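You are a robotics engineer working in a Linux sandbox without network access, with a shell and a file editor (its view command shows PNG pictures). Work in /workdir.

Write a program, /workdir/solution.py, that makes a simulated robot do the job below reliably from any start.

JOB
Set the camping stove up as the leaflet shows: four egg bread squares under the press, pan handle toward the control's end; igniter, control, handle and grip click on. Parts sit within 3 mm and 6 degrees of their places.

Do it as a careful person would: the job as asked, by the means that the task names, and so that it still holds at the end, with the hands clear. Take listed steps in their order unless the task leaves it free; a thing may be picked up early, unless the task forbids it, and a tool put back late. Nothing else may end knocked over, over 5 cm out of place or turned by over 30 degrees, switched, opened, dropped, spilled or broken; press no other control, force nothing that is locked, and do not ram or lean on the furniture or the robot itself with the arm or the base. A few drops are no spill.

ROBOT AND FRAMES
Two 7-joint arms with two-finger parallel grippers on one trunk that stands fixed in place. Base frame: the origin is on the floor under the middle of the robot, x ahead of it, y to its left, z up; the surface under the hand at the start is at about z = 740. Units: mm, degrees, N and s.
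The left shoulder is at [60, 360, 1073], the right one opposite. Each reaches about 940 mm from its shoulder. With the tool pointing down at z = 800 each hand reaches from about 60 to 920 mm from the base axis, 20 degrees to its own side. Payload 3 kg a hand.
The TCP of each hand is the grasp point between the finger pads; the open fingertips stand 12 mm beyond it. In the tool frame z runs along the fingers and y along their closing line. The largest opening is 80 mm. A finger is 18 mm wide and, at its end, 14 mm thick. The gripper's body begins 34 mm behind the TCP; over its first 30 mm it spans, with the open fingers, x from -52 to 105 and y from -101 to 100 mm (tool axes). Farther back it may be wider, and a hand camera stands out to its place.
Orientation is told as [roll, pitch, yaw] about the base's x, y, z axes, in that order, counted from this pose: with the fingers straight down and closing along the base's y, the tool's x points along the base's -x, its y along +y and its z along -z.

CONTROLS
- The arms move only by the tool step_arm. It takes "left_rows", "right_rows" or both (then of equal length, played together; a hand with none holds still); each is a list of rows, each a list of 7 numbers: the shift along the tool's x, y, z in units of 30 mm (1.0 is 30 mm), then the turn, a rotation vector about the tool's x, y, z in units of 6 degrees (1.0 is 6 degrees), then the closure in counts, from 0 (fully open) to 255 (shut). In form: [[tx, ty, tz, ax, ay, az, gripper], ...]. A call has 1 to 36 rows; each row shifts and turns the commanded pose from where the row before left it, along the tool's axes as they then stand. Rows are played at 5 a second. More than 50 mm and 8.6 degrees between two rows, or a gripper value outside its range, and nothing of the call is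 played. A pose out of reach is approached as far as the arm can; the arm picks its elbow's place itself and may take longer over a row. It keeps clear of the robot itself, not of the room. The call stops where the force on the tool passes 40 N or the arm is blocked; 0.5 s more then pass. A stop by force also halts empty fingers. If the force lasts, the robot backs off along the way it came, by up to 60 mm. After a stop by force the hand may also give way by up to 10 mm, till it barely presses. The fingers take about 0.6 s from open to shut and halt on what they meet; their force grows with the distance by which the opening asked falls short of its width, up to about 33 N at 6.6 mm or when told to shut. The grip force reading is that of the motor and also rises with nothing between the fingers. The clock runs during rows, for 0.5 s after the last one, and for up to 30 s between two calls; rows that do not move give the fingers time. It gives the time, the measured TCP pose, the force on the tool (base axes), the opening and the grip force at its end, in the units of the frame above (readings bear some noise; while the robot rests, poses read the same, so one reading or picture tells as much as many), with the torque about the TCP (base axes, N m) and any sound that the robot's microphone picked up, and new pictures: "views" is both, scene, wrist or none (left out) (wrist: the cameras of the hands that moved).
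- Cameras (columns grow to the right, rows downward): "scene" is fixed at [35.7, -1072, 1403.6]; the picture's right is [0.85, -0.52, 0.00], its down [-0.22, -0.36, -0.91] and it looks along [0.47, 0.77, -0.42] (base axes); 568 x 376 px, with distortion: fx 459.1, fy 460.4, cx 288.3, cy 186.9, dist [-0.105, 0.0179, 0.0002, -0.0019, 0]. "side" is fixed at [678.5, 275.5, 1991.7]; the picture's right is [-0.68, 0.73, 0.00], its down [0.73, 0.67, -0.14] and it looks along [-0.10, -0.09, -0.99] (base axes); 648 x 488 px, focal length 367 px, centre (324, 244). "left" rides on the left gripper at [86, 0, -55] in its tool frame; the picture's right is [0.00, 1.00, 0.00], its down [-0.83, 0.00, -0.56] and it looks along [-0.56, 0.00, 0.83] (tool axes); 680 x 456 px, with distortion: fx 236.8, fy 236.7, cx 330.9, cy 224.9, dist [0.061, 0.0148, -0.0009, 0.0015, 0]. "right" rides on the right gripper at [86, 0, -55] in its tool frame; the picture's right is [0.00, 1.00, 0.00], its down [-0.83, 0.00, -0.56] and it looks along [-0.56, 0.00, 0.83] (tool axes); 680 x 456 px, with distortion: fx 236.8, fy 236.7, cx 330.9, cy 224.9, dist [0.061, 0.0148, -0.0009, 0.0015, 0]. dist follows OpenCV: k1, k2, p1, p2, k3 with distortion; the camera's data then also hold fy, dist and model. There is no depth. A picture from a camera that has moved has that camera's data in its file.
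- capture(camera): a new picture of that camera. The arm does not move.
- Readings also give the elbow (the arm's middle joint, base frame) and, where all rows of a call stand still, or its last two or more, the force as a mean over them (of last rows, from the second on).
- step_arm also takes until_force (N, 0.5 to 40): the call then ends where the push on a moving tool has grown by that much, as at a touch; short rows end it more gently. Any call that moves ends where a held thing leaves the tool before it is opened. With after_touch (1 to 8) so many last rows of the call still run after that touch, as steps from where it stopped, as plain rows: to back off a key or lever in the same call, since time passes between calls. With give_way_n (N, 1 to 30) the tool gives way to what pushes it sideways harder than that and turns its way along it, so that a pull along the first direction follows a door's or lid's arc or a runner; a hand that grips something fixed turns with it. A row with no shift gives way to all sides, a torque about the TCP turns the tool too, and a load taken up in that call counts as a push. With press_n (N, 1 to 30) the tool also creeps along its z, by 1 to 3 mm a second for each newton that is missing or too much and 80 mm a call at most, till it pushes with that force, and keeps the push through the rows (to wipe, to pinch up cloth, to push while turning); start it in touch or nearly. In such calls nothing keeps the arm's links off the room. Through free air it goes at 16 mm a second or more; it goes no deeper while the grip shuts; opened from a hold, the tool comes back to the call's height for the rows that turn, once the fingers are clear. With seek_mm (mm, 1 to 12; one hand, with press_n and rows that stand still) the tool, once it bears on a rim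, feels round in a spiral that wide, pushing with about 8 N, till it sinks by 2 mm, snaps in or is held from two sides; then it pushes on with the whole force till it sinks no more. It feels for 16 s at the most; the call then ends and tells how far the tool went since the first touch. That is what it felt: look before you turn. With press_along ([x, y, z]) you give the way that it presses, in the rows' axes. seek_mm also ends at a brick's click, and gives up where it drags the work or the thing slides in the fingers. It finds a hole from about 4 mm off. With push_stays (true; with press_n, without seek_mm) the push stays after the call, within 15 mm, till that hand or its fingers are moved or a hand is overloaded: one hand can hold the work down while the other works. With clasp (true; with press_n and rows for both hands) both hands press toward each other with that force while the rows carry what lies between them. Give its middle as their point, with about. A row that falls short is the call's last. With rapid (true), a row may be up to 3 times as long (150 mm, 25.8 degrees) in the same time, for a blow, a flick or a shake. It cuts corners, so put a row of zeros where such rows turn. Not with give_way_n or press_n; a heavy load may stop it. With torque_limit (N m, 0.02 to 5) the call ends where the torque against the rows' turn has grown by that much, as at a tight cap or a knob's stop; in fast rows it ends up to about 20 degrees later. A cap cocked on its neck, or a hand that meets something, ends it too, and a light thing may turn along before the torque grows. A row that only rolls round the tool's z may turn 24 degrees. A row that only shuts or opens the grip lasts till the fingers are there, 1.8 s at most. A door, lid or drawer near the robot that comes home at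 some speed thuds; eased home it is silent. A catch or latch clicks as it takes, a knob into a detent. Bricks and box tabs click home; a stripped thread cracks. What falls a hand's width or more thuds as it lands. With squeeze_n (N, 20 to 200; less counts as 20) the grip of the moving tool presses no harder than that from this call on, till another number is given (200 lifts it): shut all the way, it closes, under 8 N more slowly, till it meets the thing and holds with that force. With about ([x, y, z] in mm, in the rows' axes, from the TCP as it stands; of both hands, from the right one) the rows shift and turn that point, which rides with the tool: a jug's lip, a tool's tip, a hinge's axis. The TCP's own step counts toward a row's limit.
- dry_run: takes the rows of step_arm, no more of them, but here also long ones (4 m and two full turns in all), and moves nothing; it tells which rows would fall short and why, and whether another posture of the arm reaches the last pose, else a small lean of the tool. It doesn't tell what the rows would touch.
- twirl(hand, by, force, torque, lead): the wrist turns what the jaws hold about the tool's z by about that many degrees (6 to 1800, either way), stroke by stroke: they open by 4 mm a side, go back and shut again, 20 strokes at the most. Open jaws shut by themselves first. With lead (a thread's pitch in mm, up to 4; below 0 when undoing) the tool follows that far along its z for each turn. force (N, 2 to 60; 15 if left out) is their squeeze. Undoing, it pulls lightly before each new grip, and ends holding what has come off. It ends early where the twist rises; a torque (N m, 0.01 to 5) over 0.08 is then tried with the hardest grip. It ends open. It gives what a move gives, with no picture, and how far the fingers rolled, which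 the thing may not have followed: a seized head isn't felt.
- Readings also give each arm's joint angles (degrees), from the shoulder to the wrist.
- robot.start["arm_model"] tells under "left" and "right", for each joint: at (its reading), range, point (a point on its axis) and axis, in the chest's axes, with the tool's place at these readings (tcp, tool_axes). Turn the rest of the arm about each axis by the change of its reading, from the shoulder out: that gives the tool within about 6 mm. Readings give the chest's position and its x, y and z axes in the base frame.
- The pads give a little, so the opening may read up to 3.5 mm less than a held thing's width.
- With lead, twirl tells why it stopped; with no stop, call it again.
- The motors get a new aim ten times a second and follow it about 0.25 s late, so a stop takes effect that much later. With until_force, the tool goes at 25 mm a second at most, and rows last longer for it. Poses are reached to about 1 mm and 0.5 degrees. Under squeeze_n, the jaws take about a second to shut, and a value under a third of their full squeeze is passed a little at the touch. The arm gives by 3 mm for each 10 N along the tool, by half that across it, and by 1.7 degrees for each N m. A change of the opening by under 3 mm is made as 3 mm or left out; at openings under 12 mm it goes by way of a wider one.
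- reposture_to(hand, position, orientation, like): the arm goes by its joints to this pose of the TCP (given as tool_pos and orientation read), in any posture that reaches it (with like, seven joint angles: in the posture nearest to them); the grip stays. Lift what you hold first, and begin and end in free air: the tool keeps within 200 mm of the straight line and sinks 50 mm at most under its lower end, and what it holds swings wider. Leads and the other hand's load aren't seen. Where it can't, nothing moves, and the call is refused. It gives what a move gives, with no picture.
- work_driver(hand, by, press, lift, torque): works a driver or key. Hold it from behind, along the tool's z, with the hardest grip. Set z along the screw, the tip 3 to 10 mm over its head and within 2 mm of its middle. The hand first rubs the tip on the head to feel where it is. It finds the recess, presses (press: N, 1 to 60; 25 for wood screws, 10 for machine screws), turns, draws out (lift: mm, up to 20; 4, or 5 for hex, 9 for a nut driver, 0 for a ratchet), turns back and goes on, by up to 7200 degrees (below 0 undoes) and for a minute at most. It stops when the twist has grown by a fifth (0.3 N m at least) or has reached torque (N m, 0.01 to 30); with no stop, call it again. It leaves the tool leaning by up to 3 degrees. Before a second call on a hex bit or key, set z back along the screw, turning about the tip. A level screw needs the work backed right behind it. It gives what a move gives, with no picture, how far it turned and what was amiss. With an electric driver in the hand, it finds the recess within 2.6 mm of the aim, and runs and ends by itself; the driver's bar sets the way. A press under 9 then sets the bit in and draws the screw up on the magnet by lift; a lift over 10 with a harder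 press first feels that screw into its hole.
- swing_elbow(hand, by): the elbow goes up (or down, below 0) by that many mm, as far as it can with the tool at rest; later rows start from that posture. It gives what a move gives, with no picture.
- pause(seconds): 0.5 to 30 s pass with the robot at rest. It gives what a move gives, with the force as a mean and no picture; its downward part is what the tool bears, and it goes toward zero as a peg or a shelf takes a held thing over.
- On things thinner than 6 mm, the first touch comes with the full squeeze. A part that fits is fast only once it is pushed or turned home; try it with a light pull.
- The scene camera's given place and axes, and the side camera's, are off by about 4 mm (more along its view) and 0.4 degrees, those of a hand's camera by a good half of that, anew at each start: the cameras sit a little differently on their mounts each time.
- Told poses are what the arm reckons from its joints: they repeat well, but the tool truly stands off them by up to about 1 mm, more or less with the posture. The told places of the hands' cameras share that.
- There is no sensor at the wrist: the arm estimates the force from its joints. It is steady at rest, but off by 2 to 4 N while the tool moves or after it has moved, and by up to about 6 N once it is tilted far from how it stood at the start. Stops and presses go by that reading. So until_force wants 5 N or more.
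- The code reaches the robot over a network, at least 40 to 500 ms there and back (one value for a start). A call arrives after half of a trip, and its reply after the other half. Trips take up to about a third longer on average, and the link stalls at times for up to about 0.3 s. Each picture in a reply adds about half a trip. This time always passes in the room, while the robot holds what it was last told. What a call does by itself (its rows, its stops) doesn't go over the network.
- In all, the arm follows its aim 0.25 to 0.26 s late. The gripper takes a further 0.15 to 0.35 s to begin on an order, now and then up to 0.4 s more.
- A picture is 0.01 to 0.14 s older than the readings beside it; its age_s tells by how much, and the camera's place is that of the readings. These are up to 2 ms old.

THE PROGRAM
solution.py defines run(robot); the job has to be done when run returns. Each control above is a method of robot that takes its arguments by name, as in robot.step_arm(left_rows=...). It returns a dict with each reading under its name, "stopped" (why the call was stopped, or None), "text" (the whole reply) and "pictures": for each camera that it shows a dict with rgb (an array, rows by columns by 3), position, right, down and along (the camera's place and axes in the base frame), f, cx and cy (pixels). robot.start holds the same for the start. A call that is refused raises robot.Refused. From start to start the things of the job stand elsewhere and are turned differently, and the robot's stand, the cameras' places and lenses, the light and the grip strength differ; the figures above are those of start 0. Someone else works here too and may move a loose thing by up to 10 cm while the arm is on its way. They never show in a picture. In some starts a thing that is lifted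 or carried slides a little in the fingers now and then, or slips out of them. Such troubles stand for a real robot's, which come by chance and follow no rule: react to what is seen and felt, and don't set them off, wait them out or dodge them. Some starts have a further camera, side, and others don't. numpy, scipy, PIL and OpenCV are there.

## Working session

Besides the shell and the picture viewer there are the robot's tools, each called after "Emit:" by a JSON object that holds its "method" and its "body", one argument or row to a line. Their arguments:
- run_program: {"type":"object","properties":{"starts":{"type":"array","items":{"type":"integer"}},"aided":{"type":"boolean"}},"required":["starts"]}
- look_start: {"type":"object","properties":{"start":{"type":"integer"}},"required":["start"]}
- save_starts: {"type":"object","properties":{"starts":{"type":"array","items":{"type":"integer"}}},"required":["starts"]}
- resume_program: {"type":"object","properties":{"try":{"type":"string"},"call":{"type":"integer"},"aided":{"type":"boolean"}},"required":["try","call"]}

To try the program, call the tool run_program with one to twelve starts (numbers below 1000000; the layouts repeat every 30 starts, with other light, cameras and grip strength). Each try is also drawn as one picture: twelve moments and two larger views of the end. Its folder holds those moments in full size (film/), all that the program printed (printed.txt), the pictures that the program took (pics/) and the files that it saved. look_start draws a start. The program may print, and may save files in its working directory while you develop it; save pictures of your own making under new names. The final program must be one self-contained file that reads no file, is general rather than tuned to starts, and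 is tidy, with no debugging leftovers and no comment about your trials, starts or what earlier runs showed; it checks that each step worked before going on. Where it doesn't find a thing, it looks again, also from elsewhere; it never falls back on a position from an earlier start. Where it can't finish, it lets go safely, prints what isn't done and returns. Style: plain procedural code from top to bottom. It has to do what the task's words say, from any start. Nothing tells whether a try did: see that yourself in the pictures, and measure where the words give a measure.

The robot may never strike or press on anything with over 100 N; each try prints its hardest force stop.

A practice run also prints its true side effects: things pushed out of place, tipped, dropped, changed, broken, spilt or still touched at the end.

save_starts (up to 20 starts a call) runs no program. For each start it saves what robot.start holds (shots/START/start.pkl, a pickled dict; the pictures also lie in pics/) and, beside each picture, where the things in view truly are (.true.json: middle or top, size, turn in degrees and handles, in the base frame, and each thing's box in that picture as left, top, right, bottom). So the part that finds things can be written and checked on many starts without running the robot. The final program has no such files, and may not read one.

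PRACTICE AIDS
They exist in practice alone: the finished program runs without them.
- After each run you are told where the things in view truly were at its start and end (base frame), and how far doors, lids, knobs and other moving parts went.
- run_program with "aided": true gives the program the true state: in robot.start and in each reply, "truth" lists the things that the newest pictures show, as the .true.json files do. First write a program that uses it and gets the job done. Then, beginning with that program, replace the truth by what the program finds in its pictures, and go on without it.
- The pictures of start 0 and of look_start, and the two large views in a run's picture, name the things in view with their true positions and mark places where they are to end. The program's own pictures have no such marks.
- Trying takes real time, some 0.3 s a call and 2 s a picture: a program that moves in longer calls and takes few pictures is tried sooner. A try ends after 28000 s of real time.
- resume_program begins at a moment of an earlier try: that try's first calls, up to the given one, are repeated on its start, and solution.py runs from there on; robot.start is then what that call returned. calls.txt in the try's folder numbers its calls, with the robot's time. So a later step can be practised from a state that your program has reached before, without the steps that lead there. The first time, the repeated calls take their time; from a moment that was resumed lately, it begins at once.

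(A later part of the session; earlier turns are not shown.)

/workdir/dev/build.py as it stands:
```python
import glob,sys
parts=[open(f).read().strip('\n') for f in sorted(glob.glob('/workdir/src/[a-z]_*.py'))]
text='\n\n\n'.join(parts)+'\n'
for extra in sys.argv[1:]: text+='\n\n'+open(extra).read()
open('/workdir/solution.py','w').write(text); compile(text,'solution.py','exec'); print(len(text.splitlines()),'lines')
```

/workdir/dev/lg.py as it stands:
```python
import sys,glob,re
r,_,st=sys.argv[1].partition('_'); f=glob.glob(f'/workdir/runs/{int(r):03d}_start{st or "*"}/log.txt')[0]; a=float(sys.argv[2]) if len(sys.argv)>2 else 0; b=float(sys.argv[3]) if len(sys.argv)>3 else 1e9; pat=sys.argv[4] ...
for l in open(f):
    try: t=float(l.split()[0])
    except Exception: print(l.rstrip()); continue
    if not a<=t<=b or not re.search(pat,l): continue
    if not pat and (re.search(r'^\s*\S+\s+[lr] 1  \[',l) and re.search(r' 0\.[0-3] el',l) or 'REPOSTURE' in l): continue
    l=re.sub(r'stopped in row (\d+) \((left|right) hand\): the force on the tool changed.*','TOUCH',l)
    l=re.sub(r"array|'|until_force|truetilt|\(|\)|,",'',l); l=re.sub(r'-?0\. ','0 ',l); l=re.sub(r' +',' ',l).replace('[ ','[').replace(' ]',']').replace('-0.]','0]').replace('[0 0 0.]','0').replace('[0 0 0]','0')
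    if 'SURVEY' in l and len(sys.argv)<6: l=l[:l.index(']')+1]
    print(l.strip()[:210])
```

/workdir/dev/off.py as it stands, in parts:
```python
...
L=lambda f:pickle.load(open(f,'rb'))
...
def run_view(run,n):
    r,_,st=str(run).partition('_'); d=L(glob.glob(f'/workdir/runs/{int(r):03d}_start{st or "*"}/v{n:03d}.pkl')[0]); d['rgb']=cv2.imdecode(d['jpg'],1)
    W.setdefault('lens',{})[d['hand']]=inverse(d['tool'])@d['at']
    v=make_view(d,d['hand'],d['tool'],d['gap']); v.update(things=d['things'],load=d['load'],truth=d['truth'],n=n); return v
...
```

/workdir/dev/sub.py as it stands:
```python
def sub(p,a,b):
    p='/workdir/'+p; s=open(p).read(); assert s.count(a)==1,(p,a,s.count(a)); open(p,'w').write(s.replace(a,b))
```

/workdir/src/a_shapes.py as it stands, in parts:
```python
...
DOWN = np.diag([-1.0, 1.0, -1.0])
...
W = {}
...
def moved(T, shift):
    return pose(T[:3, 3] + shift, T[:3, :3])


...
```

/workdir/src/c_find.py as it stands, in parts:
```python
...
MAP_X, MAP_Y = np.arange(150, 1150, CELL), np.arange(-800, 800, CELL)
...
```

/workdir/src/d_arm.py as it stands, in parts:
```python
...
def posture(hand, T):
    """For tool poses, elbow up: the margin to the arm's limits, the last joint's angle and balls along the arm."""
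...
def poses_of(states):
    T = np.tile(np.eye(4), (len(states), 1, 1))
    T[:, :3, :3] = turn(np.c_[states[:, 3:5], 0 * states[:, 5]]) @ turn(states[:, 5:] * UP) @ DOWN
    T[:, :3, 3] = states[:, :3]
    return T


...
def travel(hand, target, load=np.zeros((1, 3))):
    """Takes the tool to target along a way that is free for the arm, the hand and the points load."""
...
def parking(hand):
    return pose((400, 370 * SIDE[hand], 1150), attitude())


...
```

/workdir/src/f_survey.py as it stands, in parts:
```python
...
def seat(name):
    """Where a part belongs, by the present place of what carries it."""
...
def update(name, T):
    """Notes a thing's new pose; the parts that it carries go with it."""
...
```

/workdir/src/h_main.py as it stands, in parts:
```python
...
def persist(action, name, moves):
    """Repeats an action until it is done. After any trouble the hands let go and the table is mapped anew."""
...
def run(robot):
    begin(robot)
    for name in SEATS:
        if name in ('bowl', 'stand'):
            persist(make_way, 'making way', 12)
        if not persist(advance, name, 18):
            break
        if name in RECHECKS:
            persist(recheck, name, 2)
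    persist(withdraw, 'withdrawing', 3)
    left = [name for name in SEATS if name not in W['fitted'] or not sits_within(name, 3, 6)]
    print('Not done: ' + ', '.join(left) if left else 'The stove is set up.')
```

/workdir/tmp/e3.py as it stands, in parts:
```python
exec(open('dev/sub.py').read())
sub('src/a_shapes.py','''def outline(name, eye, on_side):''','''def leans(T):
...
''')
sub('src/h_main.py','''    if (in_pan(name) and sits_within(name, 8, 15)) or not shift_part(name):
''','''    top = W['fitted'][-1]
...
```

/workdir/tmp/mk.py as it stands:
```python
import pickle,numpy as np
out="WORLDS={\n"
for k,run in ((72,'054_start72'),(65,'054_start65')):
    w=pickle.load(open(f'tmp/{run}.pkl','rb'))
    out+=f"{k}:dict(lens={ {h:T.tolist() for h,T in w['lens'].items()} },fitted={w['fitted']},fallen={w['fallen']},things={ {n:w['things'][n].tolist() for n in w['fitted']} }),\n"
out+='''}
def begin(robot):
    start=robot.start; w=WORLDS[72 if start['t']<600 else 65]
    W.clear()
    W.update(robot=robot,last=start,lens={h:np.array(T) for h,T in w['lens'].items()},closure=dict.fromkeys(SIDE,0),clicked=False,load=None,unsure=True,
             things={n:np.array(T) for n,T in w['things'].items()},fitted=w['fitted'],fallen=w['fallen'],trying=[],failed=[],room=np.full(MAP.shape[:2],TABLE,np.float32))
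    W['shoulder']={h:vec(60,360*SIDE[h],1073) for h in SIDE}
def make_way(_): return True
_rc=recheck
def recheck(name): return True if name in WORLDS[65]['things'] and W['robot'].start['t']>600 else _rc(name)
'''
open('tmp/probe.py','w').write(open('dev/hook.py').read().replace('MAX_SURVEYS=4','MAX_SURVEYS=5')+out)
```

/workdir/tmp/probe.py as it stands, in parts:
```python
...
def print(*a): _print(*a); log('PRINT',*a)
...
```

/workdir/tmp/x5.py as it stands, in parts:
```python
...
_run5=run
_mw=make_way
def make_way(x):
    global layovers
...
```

View /workdir/runs/055_start72/film.png

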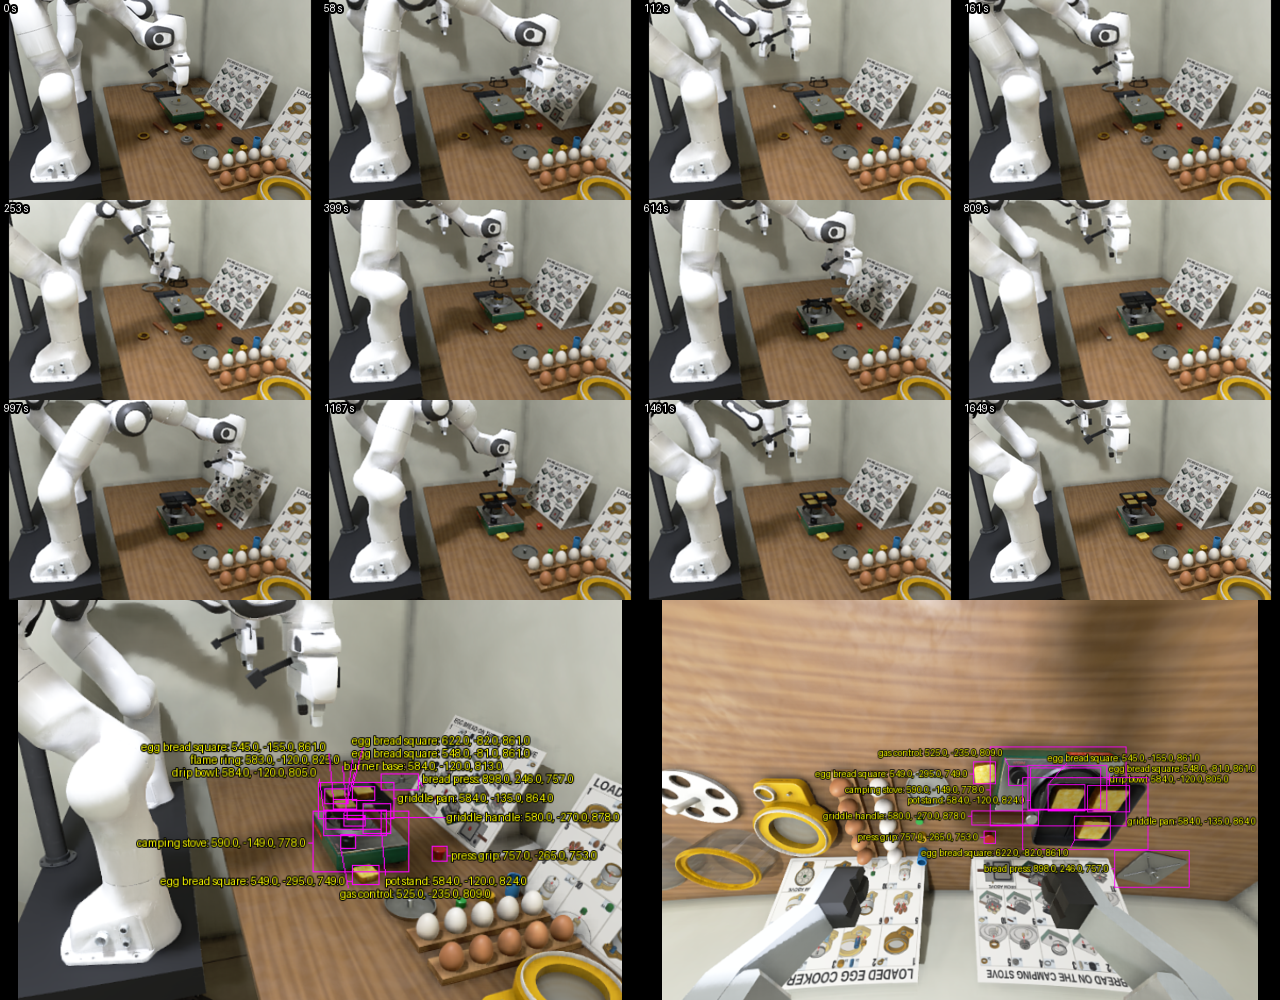

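```bash
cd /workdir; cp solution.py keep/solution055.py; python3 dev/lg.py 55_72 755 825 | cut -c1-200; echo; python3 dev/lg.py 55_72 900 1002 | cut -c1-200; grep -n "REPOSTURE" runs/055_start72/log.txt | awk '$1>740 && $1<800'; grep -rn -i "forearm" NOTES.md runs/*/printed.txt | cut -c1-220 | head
```

```text
757.3 l 10 {: 6} [474.3 -166.6 774.8] F [-1.8 -0.7 -1.4] gap 0.0 25.7 el34 TOUCH
765.4 l 36 {press_n: 7} [390.9 -195.9 774.6] F [1.2 0.0 4.4] gap 0.0 25.4 el29
768.1 fit handle v [26] s=0.52 d [4.2 2.7 0] [0 0 -0.7] | err [1.7 -1.3] z 0.0 yaw -0.3 0
768.1 fit handle v [26] s=0.25 d [3.7 3.1 0] [0 0 -0.5] | err [17.2 -1.] z 0.0 yaw -18.1 0
768.1 fit handle v [26] s=0.24 d [8. -0.8 0] [0 0 -6.6] | err [-5.1 -7.6] z 0.0 yaw 11.9 0
768.1 fit handle v [26] s=0.22 d [4.1 2.5 0] [0 0 -0.9] | err [33.1 -6.7] z 0.0 yaw -36.5 0
768.1 fit handle v [26] s=0.15 d [5. 0.9 0] [0 0 -6.9] | err [-21.8 -13.8] z 0.0 yaw 29.5 0
768.1 PLAN handle right layover c25.9 take [384. -167.3 756.4 -19.8 -3. 98.7] put [553.9 142.3 756.4 -10 -17.3 150]
784.3 l 10 [394.1 214.5 1009.1] F [-1.0 -0.2 -1.3] gap 0.0 25.1 el45 stopped in row 7 left hand: the arm was blocked forearm on something outside; the commanded pose is now th
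784.3 PRINT handle: the left arm was stopped: stopped in row 7 left hand: the arm was blocked forearm on something outside; the commanded pose is now the measured one
821.4 SURVEY missing []
821.4 PLAN handle right layover c27.2 take [382.4 -166.9 756.9 -29.6 -4.8 99.1] put [521. 142.5 756.9 -15. -26. 150]

905.4 load handle prior | err [-0.1 1.] z 0.7 yaw -0.2 0 gap 22.6
905.4 fit handle v [40] s=0.60 d [0.1 2.5 0.2] [1.4 0.2 -0.3] | err [-0.3 3.4] z 0.9 yaw -0.5 0
905.4 fit handle v [40] s=0.58 d [0 1.9 0.4] [3.3 -0.1 0.1] | err [0 2.9] z 1.1 yaw -0.1 0
905.4 fit pan v [40] s=0.79 d [1.3 0.7 0] 0 | err [0.9 0.4] z 0.3 yaw 0.2 0
908.5 l 1 [398.7 369.9 1149.8] F [-1.3 0.0 -0.2] gap 0.0 25.7 el29
922.2 l 8 {: 6} [626.4 -81.0 869.8] F [-2.3 1.5 1.2] gap 0.0 26.0 el13
924.3 l 6 {: 6} [626.1 -80.9 866.7] F [-1.1 0.7 4.9] gap 0.0 25.9 el13
926.5 l 6 {press_n: 20 push_stays: True} [626.2 -80.9 866.5] F [-4.9 1.2 21.6] gap 0.0 25.9 el14
926.5 load handle prior | err [0.8 0] z 0.6 yaw 0.3 0 gap 22.6
926.5 fit handle v [41] s=0.57 d [0.1 2.3 0.2] [1.4 0.1 -0.3] | err [0.6 2.3] z 0.8 yaw 0.0 0
926.5 fit handle v [41] s=0.59 d [0.1 2.9 0.2] [1.4 0.1 -0.3] | err [0.6 2.9] z 0.8 yaw 0.0 0
926.5 fit pan v [41] s=0.70 d [-0.2 0.4 0] [0 0 -0.1] | err [0.7 0.8] z 0.3 yaw 0.1 0
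931.6 r 8 {: 6} [581.9 -218.0 883.8] F [1.8 -0.1 1.5] gap 22.6 32.6 el5
933.7 r 6 {press_n: 10} [582.2 -217.9 883.7] F [0.3 -1.2 8.6] gap 22.6 33.6 el6
935.9 r 6 {press_n: 15} [582.2 -217.9 883.5] F [1.5 -0.1 13.8] gap 22.6 32.4 el6
938.0 r 6 {press_n: 20} [582.2 -217.9 882.9] F [-0.2 -0.9 19.8] gap 22.6 32.6 el5
940.2 r 6 {press_n: 25} [581.6 -218.1 882.0] F [0.2 -1.7 26.5] gap 22.6 33.0 el5 snap
945.5 l 5 [626.6 -80.5 866.7] F [-2.7 -0.5 1.0] gap 0.1 0.3 el14 stopped in row 2 left hand: the force on the tool passed its limit at 40 N the readings are from after the
945.5 PRINT handle: the left arm was stopped: stopped in row 2 left hand: the force on the tool passed its limit at 40 N the readings are from after the stop; the commanded pose is now the measured on
1000.9 SURVEY missing []
76: 791.1 REPOSTURE left 21 2 j3 -35.0 -3.1 moved 0.5 y 333.0 [ 560.  329. 1011.] 
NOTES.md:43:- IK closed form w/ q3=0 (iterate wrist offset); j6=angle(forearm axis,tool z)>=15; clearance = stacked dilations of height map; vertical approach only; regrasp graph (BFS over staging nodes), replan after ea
runs/017_start6/printed.txt:7:igniter: the left arm was stopped: stopped in row 13 (left hand): the arm was blocked (forearm on something outside); the commanded pose is now the measured one
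runs/017_start6/printed.txt:10:igniter: the left arm was stopped: stopped in row 13 (left hand): the arm was blocked (forearm on something outside); the commanded pose is now the measured one
runs/055_start72/printed.txt:1:handle: the left arm was stopped: stopped in row 7 (left hand): the arm was blocked (forearm on something outside); the commanded pose is now the measured one
```

```bash
cd /workdir; grep -n "stopped" runs/0[45]*/printed.txt | cut -c1-190; echo; awk '$1>=939 && $1<=1002' runs/055_start72/log.txt | cut -c1-260; grep -n -E " 9(3[0-9]|4[0-9]|5[0-9])\.[0-9] s" runs/055_start72/calls.txt; awk '$1>=765 && $1<=800' runs/055_start72/log.txt | cut -c1-220; grep -n -E " 7(6[0-9]|7[0-9]|8[0-9])\.[0-9] s" runs/055_start72/calls.txt
```

```text
runs/040_start12/printed.txt:5:handle: the left arm was stopped: stopped in row 2 (left hand): the force on the tool passed its limit at 40 N (the readings are from after the stop); the comm
runs/045_start20/printed.txt:1:stopped in row 4 (right hand): the force on the tool changed by as much as was asked; the commanded pose now lies on the row's line, as far along as the tool g
runs/054_start72/printed.txt:14:pan: the right arm was stopped: stopped in row 10 (right hand): the force on the tool passed its limit at 53 N (the readings are from after the stop); the com
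runs/054_start72/printed.txt:16:pan: the right arm was stopped: stopped in row 10 (right hand): the force on the tool passed its limit at 55 N (the readings are from after the stop); the com
runs/055_start72/printed.txt:1:handle: the left arm was stopped: stopped in row 7 (left hand): the arm was blocked (forearm on something outside); the commanded pose is now the measured one
runs/055_start72/printed.txt:2:handle: the left arm was stopped: stopped in row 2 (left hand): the force on the tool passed its limit at 40 N (the readings are from after the stop); the comm

 940.2     r 6 {'press_n': 25} [581.6, -218.1, 882.0] F [0.2, -1.7, 26.5] gap 22.6 33.0 el5 snap 
 942.2     r 1  [582.6, -218.7, 881.4] F [2.2, 0.2, 0.4] gap 32.7 0.1 el6  
 945.5     l 5  [626.6, -80.5, 866.7] F [-2.7, -0.5, 1.0] gap 0.1 0.3 el14  stopped in row 2 (left hand): the force on the tool passed its limit at 40 N (the readings are from after the 
 945.5 PRINT handle: the left arm was stopped: stopped in row 2 (left hand): the force on the tool passed its limit at 40 N (the readings are from after the stop); the commanded pose is now the measured one
 947.0     l 1  [626.6, -80.6, 866.7] F [-2.5, -0.6, 0.7] gap 10.0 0.1 el14  
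 950.3     r 1  [579.9, -218.7, 918.9] F [1.0, -1.8, -0.4] gap 42.7 0.1 el4  
 960.3     l 1  [626.5, -80.3, 916.6] F [-1.2, 0.1, -0.2] gap 79.8 0.0 el13  
 970.1 REPOSTURE left 11 1 j3 -20.9 -1.1 moved 0.9 y 343.0 [ 559.  329. 1010.] 
 988.9     r 1  [400.9, -369.6, 1150.1] F [1.4, 0.0, 0.3] gap 79.8 0.2 el13  
1000.9 SURVEY missing [] stove [ 583. -149.]; press [898. 247.]; bread 1 [811.  -7.]; bread 2 [808.  74.]; bread 3 [ 789. -108.]; bread 4 [ 549. -296.]; grip [ 758. -265.]
417:417 931.6 s step_arm
418:418 933.7 s step_arm
419:419 935.9 s step_arm
420:420 938.0 s step_arm
421:421 940.2 s step_arm
422:422 942.2 s step_arm
423:423 944.2 s step_arm
424:424 945.5 s step_arm
425:425 947.0 s step_arm
426:426 949.0 s step_arm
427:427 950.3 s step_arm
428:428 952.0 s step_arm
429:429 955.2 s step_arm
430:430 958.4 s step_arm
 765.4     l 36 {'press_n': 7} [390.9, -195.9, 774.6] F [1.2, 0.0, 4.4] gap 0.0 25.4 el29  
 768.1   fit handle v [26] s=0.52 d [4.2 2.7 0. ] [ 0.   0.  -0.7] | err [ 1.7 -1.3] z 0.0 yaw -0.3 truetilt 0
 768.1   fit handle v [26] s=0.25 d [3.7 3.1 0. ] [ 0.   0.  -0.5] | err [17.2 -1. ] z 0.0 yaw -18.1 truetilt 0
 768.1   fit handle v [26] s=0.24 d [ 8.  -0.8  0. ] [ 0.   0.  -6.6] | err [-5.1 -7.6] z 0.0 yaw 11.9 truetilt 0
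 768.1   fit handle v [26] s=0.22 d [4.1 2.5 0. ] [ 0.   0.  -0.9] | err [33.1 -6.7] z 0.0 yaw -36.5 truetilt 0
 768.1   fit handle v [26] s=0.15 d [5.  0.9 0. ] [ 0.   0.  -6.9] | err [-21.8 -13.8] z 0.0 yaw 29.5 truetilt 0
 768.1 PLAN handle ('right', 'layover', 'c25.9', 'take', array([ 384. , -167.3,  756.4,  -19.8,   -3. ,   98.7]), 'put', array([553.9, 142.3, 756.4, -10. , -17.3, 150. ]))
 782.0 REPOSTURE left 36 3 j3 -18.5 -1.3 moved 0.1 y 401.9 [ 388.   84. 1009.] 
 784.3     l 10  [394.1, 214.5, 1009.1] F [-1.0, -0.2, -1.3] gap 0.0 25.1 el45  stopped in row 7 (left hand): the arm was blocked (forearm on something outside); the commanded pose is now th
 784.3 PRINT handle: the left arm was stopped: stopped in row 7 (left hand): the arm was blocked (forearm on something outside); the commanded pose is now the measured one
 786.0     l 1  [393.8, 215.2, 1008.6] F [-1.0, -0.3, -1.4] gap 80.0 0.1 el45  
 791.1 REPOSTURE left 21 2 j3 -35.0 -3.1 moved 0.5 y 333.0 [ 560.  329. 1011.] 
346:346 765.4 s step_arm
347:347 768.1 s step_arm
348:348 768.6 s capture
349:349 776.1 s step_arm
350:350 779.1 s step_arm
351:351 780.3 s swing_elbow
352:352 782.0 s reposture_to
353:353 784.3 s step_arm
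354:354 786.0 s step_arm
355:355 789.0 s step_arm
```

```bash
cd /workdir; cat > tmp/t1.py <<'E'
exec(open('dev/off.py').read())
for f in sorted(glob.glob('runs/055_start72/w*.pkl'))[:2]:
    w=L(f); top=w['walls']; print(f,'left wall y',MAP_Y[(top[100]<2000)].max(),'rear',MAP_X[top[:,300]<2000].max())
W.update(L(sorted(glob.glob('runs/055_start72/w*.pkl'))[0])); W['load']=None
v=run_view('55_72',26); T0=v['tool']; W['things']=v['things']
W['last']={}
def settool(h,T,gap=0):
    W['last'][h+'_tool_pos']=T[:3,3]; W['last'][h+'_orientation']=Rotation.from_matrix(T[:3,:3]@DOWN).as_euler('xyz',degrees=True); W['last'][h+'_finger_gap']=gap
settool('left',T0); settool('right',parking('right'))
def follow(h,part):
    for s in part:
        m,r,l=posture(h,poses_of(s[None])); print(s.round(),m.round(),l[0,-1].round(),l[0,-3].round())
    print('--')
def lift_elbow(h): pass
travel('left',parking('left'))
E
python3 tmp/t1.py; grep -h "REPOSTURE left" runs/04[0-3]*/log.txt | awk '{print $4}' | sort -n | awk '{a[NR]=$1} END{print NR, a[int(NR*.5)], a[int(NR*.9)], a[int(NR*.99)], a[NR]}'
```

```text
runs/055_start72/w013.pkl left wall y 545.0 rear 1047.5
runs/055_start72/w033.pkl left wall y 545.0 rear 1047.5
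[ 379. -200.  863.   12.  -34.    0.] [11.] [ 154.  135. 1290.] [ 220.  -26. 1162.]
[ 379. -200.  887.   12.  -34.    0.] [13.] [ 149.  144. 1301.] [ 217.  -22. 1180.]
[ 379. -200.  912.   12.  -34.    0.] [15.] [ 144.  153. 1311.] [ 214.  -17. 1197.]
[ 379. -200.  936.   12.  -34.    0.] [16.] [ 140.  161. 1320.] [ 210.  -13. 1213.]
[ 379. -200.  961.   12.  -34.    0.] [18.] [ 136.  170. 1328.] [ 207.   -9. 1230.]
[ 379. -200.  985.   12.  -34.    0.] [20.] [ 132.  178. 1334.] [ 204.   -5. 1245.]
[ 379. -200. 1010.   12.  -34.    0.] [22.] [ 128.  185. 1340.] [ 201.   -2. 1261.]
[ 380. -174. 1010.   12.  -32.    0.] [23.] [ 125.  205. 1353.] [ 202.   22. 1268.]
[ 381. -148. 1010.   11.  -31.    0.] [24.] [ 122.  225. 1364.] [ 203.   47. 1273.]
--
[ 382. -122. 1010.   10.  -29.    0.] [25.] [ 117.  245. 1373.] [ 204.   71. 1278.]
[ 383.  -96. 1010.   10.  -28.    0.] [27.] [ 112.  264. 1381.] [ 203.   95. 1282.]
[ 384.  -71. 1010.    9.  -26.    0.] [29.] [ 105.  283. 1387.] [ 202.  118. 1286.]
[ 385.  -45. 1010.    9.  -25.    0.] [32.] [  98.  301. 1392.] [ 200.  142. 1288.]
[ 386.  -19. 1010.    8.  -23.    0.] [31.] [  89.  319. 1396.] [ 197.  164. 1290.]
[ 387.    7. 1010.    8.  -21.    0.] [29.] [  79.  335. 1398.] [ 193.  186. 1291.]
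[ 388.   33. 1010.    7.  -20.    0.] [28.] [  68.  351. 1399.] [ 189.  208. 1291.]
[ 389.   59. 1010.    7.  -18.    0.] [27.] [  56.  365. 1400.] [ 183.  228. 1291.]
[ 390.   85. 1010.    6.  -17.    0.] [26.] [  43.  377. 1399.] [ 177.  247. 1291.]
--
[ 390.  111. 1010.    5.  -15.    0.] [26.] [  29.  387. 1397.] [ 171.  265. 1290.]
[ 391.  137. 1010.    5.  -14.    0.] [26.] [  14.  395. 1394.] [ 164.  281. 1289.]
[ 392.  163. 1010.    4.  -12.    0.] [26.] [  -0.  400. 1392.] [ 158.  295. 1288.]
[ 393.  189. 1010.    4.  -11.    0.] [27.] [ -14.  402. 1388.] [ 152.  308. 1287.]
[ 394.  215. 1010.    3.   -9.    0.] [28.] [ -27.  402. 1385.] [ 146.  318. 1286.]
[ 395.  240. 1010.    3.   -8.    0.] [29.] [ -37.  398. 1382.] [ 142.  328. 1285.]
[ 396.  266. 1010.    2.   -6.    0.] [31.] [ -46.  392. 1380.] [ 140.  336. 1286.]
[ 397.  292. 1010.    2.   -5.    0.] [32.] [ -51.  384. 1379.] [ 140.  343. 1286.]
[ 398.  318. 1010.    1.   -3.    0.] [34.] [ -52.  375. 1379.] [ 142.  349. 1287.]
--
[ 399.  344. 1010.    1.   -2.    0.] [35.] [ -50.  366. 1381.] [ 146.  356. 1289.]
[ 400.  370. 1010.    0.   -0.    0.] [37.] [ -44.  357. 1383.] [ 152.  363. 1291.]
[ 400.  370. 1033.    0.    0.    0.] [41.] [ -55.  357. 1378.] [ 147.  363. 1302.]
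[ 400.  370. 1057.    0.    0.    0.] [45.] [ -64.  356. 1375.] [ 143.  362. 1314.]
[ 400.  370. 1080.    0.    0.    0.] [49.] [ -71.  356. 1372.] [ 140.  362. 1325.]
[ 400.  370. 1103.    0.    0.    0.] [53.] [ -76.  356. 1370.] [ 137.  362. 1337.]
[ 400.  370. 1127.    0.    0.    0.] [57.] [ -79.  356. 1368.] [ 136.  362. 1349.]
[ 400.  370. 1150.    0.   -0.    0.] [60.] [ -80.  356. 1368.] [ 135.  362. 1362.]
--
273 39 58 81 92
```

```bash
cd /workdir; cat > tmp/e4.py <<'E'
exec(open('dev/sub.py').read())
sub('src/h_main.py',"""        if name in ('bowl', 'stand'):
            persist(make_way""","""        if name in ('bowl', 'stand', 'handle'):
            persist(make_way""")
sub('tmp/mk.py',"def make_way(_): return True","_mw=make_way\ndef make_way(_): return _mw(_) if W['fitted'][-1]=='pan' else True")
E
python3 tmp/e4.py; cat > tmp/t2.py <<'E'
exec(open('dev/off.py').read())
W.update(L(sorted(glob.glob('runs/055_start72/w*.pkl'))[0])); W['load']=None
W['things']['stand']=seat('stand'); W['things']['pan']=seat('pan'); W['fitted'].append('pan')
def drag(name,step):
    print('drag',name,step['hand'],step['shift']); W['things'][name]=moved(W['things'][name],step['shift'])
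def take(name,step):
    print('take',name,step['hand'],step['final'],step['target'][:3,3]); W['things'][name]=step['target']; return False
t=time.time()
for k in range(8):
    r=make_way(0); print(r,round(time.time()-t))
    if r: break
E
python3 tmp/t2.py
```

```text
drag handle left [-84.68 -30.48   0.  ]
False 8
take handle left False [607.1   94.25 740.  ]
False 18
take bread 4 right False [402.5 265.  740. ]
False 23
True 29
```

```bash
cd /workdir; python3 tmp/mk.py; python3 dev/build.py tmp/probe.py
```

```text
2181 lines
```

Emit:
{"method": "resume_program", "body": {
  "try": "054_start65",
  "call": 501,
  "aided": true
}}

```text
start 65: the program ran to its end; ended at 1248 s after 116 calls; force stops 0; side effects: none; picture: runs/056_start65/film.png
truly, at the start (base frame, mm): camping stove middle [525.0, 59.0, 778.0], turned 166.0 degrees; drip bowl middle [640.0, 564.0, 747.0], turned -160.0 degrees; burner base middle [498.0, -122.0, 751.0], turned -162.0 degrees; flame ring middle [690.0, -232.0, 745.0], turned 75.0 degrees; flame cover middle [861.0, -281.0, 747.0], turned 91.0 degrees; pot stand middle [906.0, 537.0, 763.0], turned -5.0 degrees; griddle pan middle [645.0, 322.0, 756.0], turned -15.0 degrees; egg bread square middle [725.0, 137.0, 749.0], turned 13.0 degrees; egg bread square middle [802.0, 135.0, 749.0], turned -89.0 degrees; egg bread square middle [810.0, 11.0, 749.0], turned -83.0 degrees; egg bread square middle [729.0, 37.0, 749.0], turned -76.0 degrees; bread press middle [858.0, 356.0, 757.0], turned -100.0 degrees; igniter middle [756.0, -49.0, 747.0], turned 13.0 degrees; gas control middle [865.0, -199.0, 750.0], turned 8.0 degrees; griddle handle middle [738.0, -123.0, 748.0], turned 162.0 degrees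; press grip middle [518.0, -203.0, 753.0], turned -106.0 degrees
truly, at the end (base frame, mm): camping stove middle [525.0, 58.0, 778.0], turned 166.0 degrees; drip bowl middle [556.0, 57.0, 805.0], turned -175.0 degrees; burner base middle [556.0, 58.0, 813.0], turned -146.0 degrees; flame ring middle [557.0, 58.0, 825.0], turned 122.0 degrees; pot stand middle [556.0, 58.0, 824.0], turned 76.0 degrees; griddle pan middle [538.0, 61.0, 864.0], turned 166.0 degrees; egg bread square middle [510.0, 31.0, 861.0], turned 76.0 degrees; egg bread square middle [582.0, 12.0, 861.0], turned -104.0 degrees; bread press middle [554.0, 58.0, 887.0], turned 76.0 degrees; gas control middle [454.0, 140.0, 809.0], turned 165.0 degrees; griddle handle middle [407.0, 94.0, 878.0], turned 166.0 degrees; press grip middle [554.0, 58.0, 905.0], turned 95.0 degrees; white hen egg middle [575.0, -447.0, 775.0], turned -90.0 degrees; brown hen egg middle [575.0, -535.0, 775.0], turned -90.0 degrees
The stove is set up.
TRUE MISFIT bowl 0.6, base 0.5, ring 1.3, cover 1.3, stand 0.5/0, pan 1.9/0, bread 0.4/0, bread 1.8/0, bread 0.9/0, bread 1.2/0, press 1.9/0, igniter 0.8, control 0.8/-1, handle 1.8/0, grip 1.9
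```

```bash
cd /workdir; python3 dev/build.py; python3 dev/lg.py 56_65 0 1700 'PLAN|PRINT|SURVEY|MISFIT|DRAG|stopped' | cut -c1-200
```

```text
2071 lines
1076.8 SURVEY missing []
1076.8 PLAN grip None
1076.8 DRAG grip right [651.5 -24.5 781.3 28.5 14.5 120] [40.8 -80.2 0]
1126.4 PLAN grip right layover c99.0 take [684. -112.3 760 0 0 120] put False
1194.7 l 9 {: 5} [655.6 280.2 762.2] F [-0.7 2.9 -0.1] gap 31.8 39.0 el9 TOUCH
1198.1 PLAN grip left final c0.6 take [656.6 279.3 762. 1.3 4.8 -15.] put [556. 57.7 912.8 2.4 4.4 -28.8]
1221.4 l 9 {: 6} [554.3 58.3 915.6] F [0.8 2.8 2.2] gap 31.8 39.0 el11 TOUCH
1239.2 MISFIT press 1.2 0.0 0.1
1246.5 PRINT The stove is set up.
1246.5 PRINT TRUE MISFIT bowl 0.6 base 0.5 ring 1.3 cover 1.3 stand 0.5/0 pan 1.9/0 bread 0.4/0 bread 1.8/0 bread 0.9/0 bread 1.2/0 press 1.9/0 igniter 0.8 control 0.8/-1 handle 1.8/0 grip 1.9
```

View /workdir/runs/056_start65/film.png

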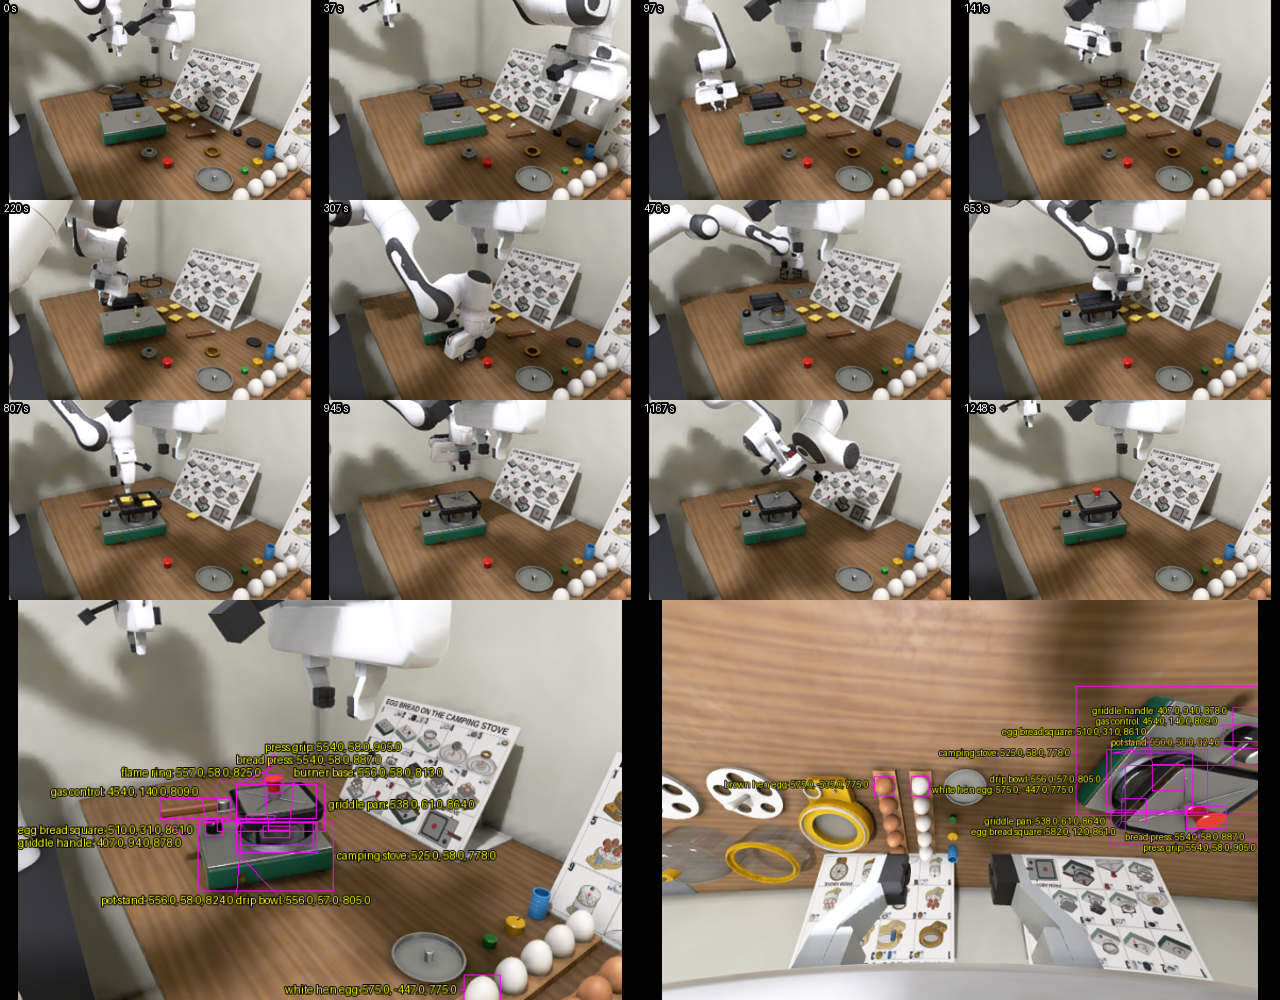

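```bash
cd /workdir; cp solution.py keep/solution057.py; rm -rf keep/src057; cp -r src keep/src057; awk 'length>120' solution.py | wc -l; python3 -m pyflakes solution.py 2>/dev/null; grep -c "open(" solution.py; tail -16 solution.py
```

```text
0
0
        park(hand)
    return True


def run(robot):
    begin(robot)
    for name in SEATS:
        if name in ('bowl', 'stand', 'handle'):
            persist(make_way, 'making way', 12)
        if not persist(advance, name, 18):
            break
        if name in RECHECKS:
            persist(recheck, name, 2)
    persist(withdraw, 'withdrawing', 3)
    left = [name for name in SEATS if name not in W['fitted'] or not sits_within(name, 3, 6)]
    print('Not done: ' + ', '.join(left) if left else 'The stove is set up.')
```

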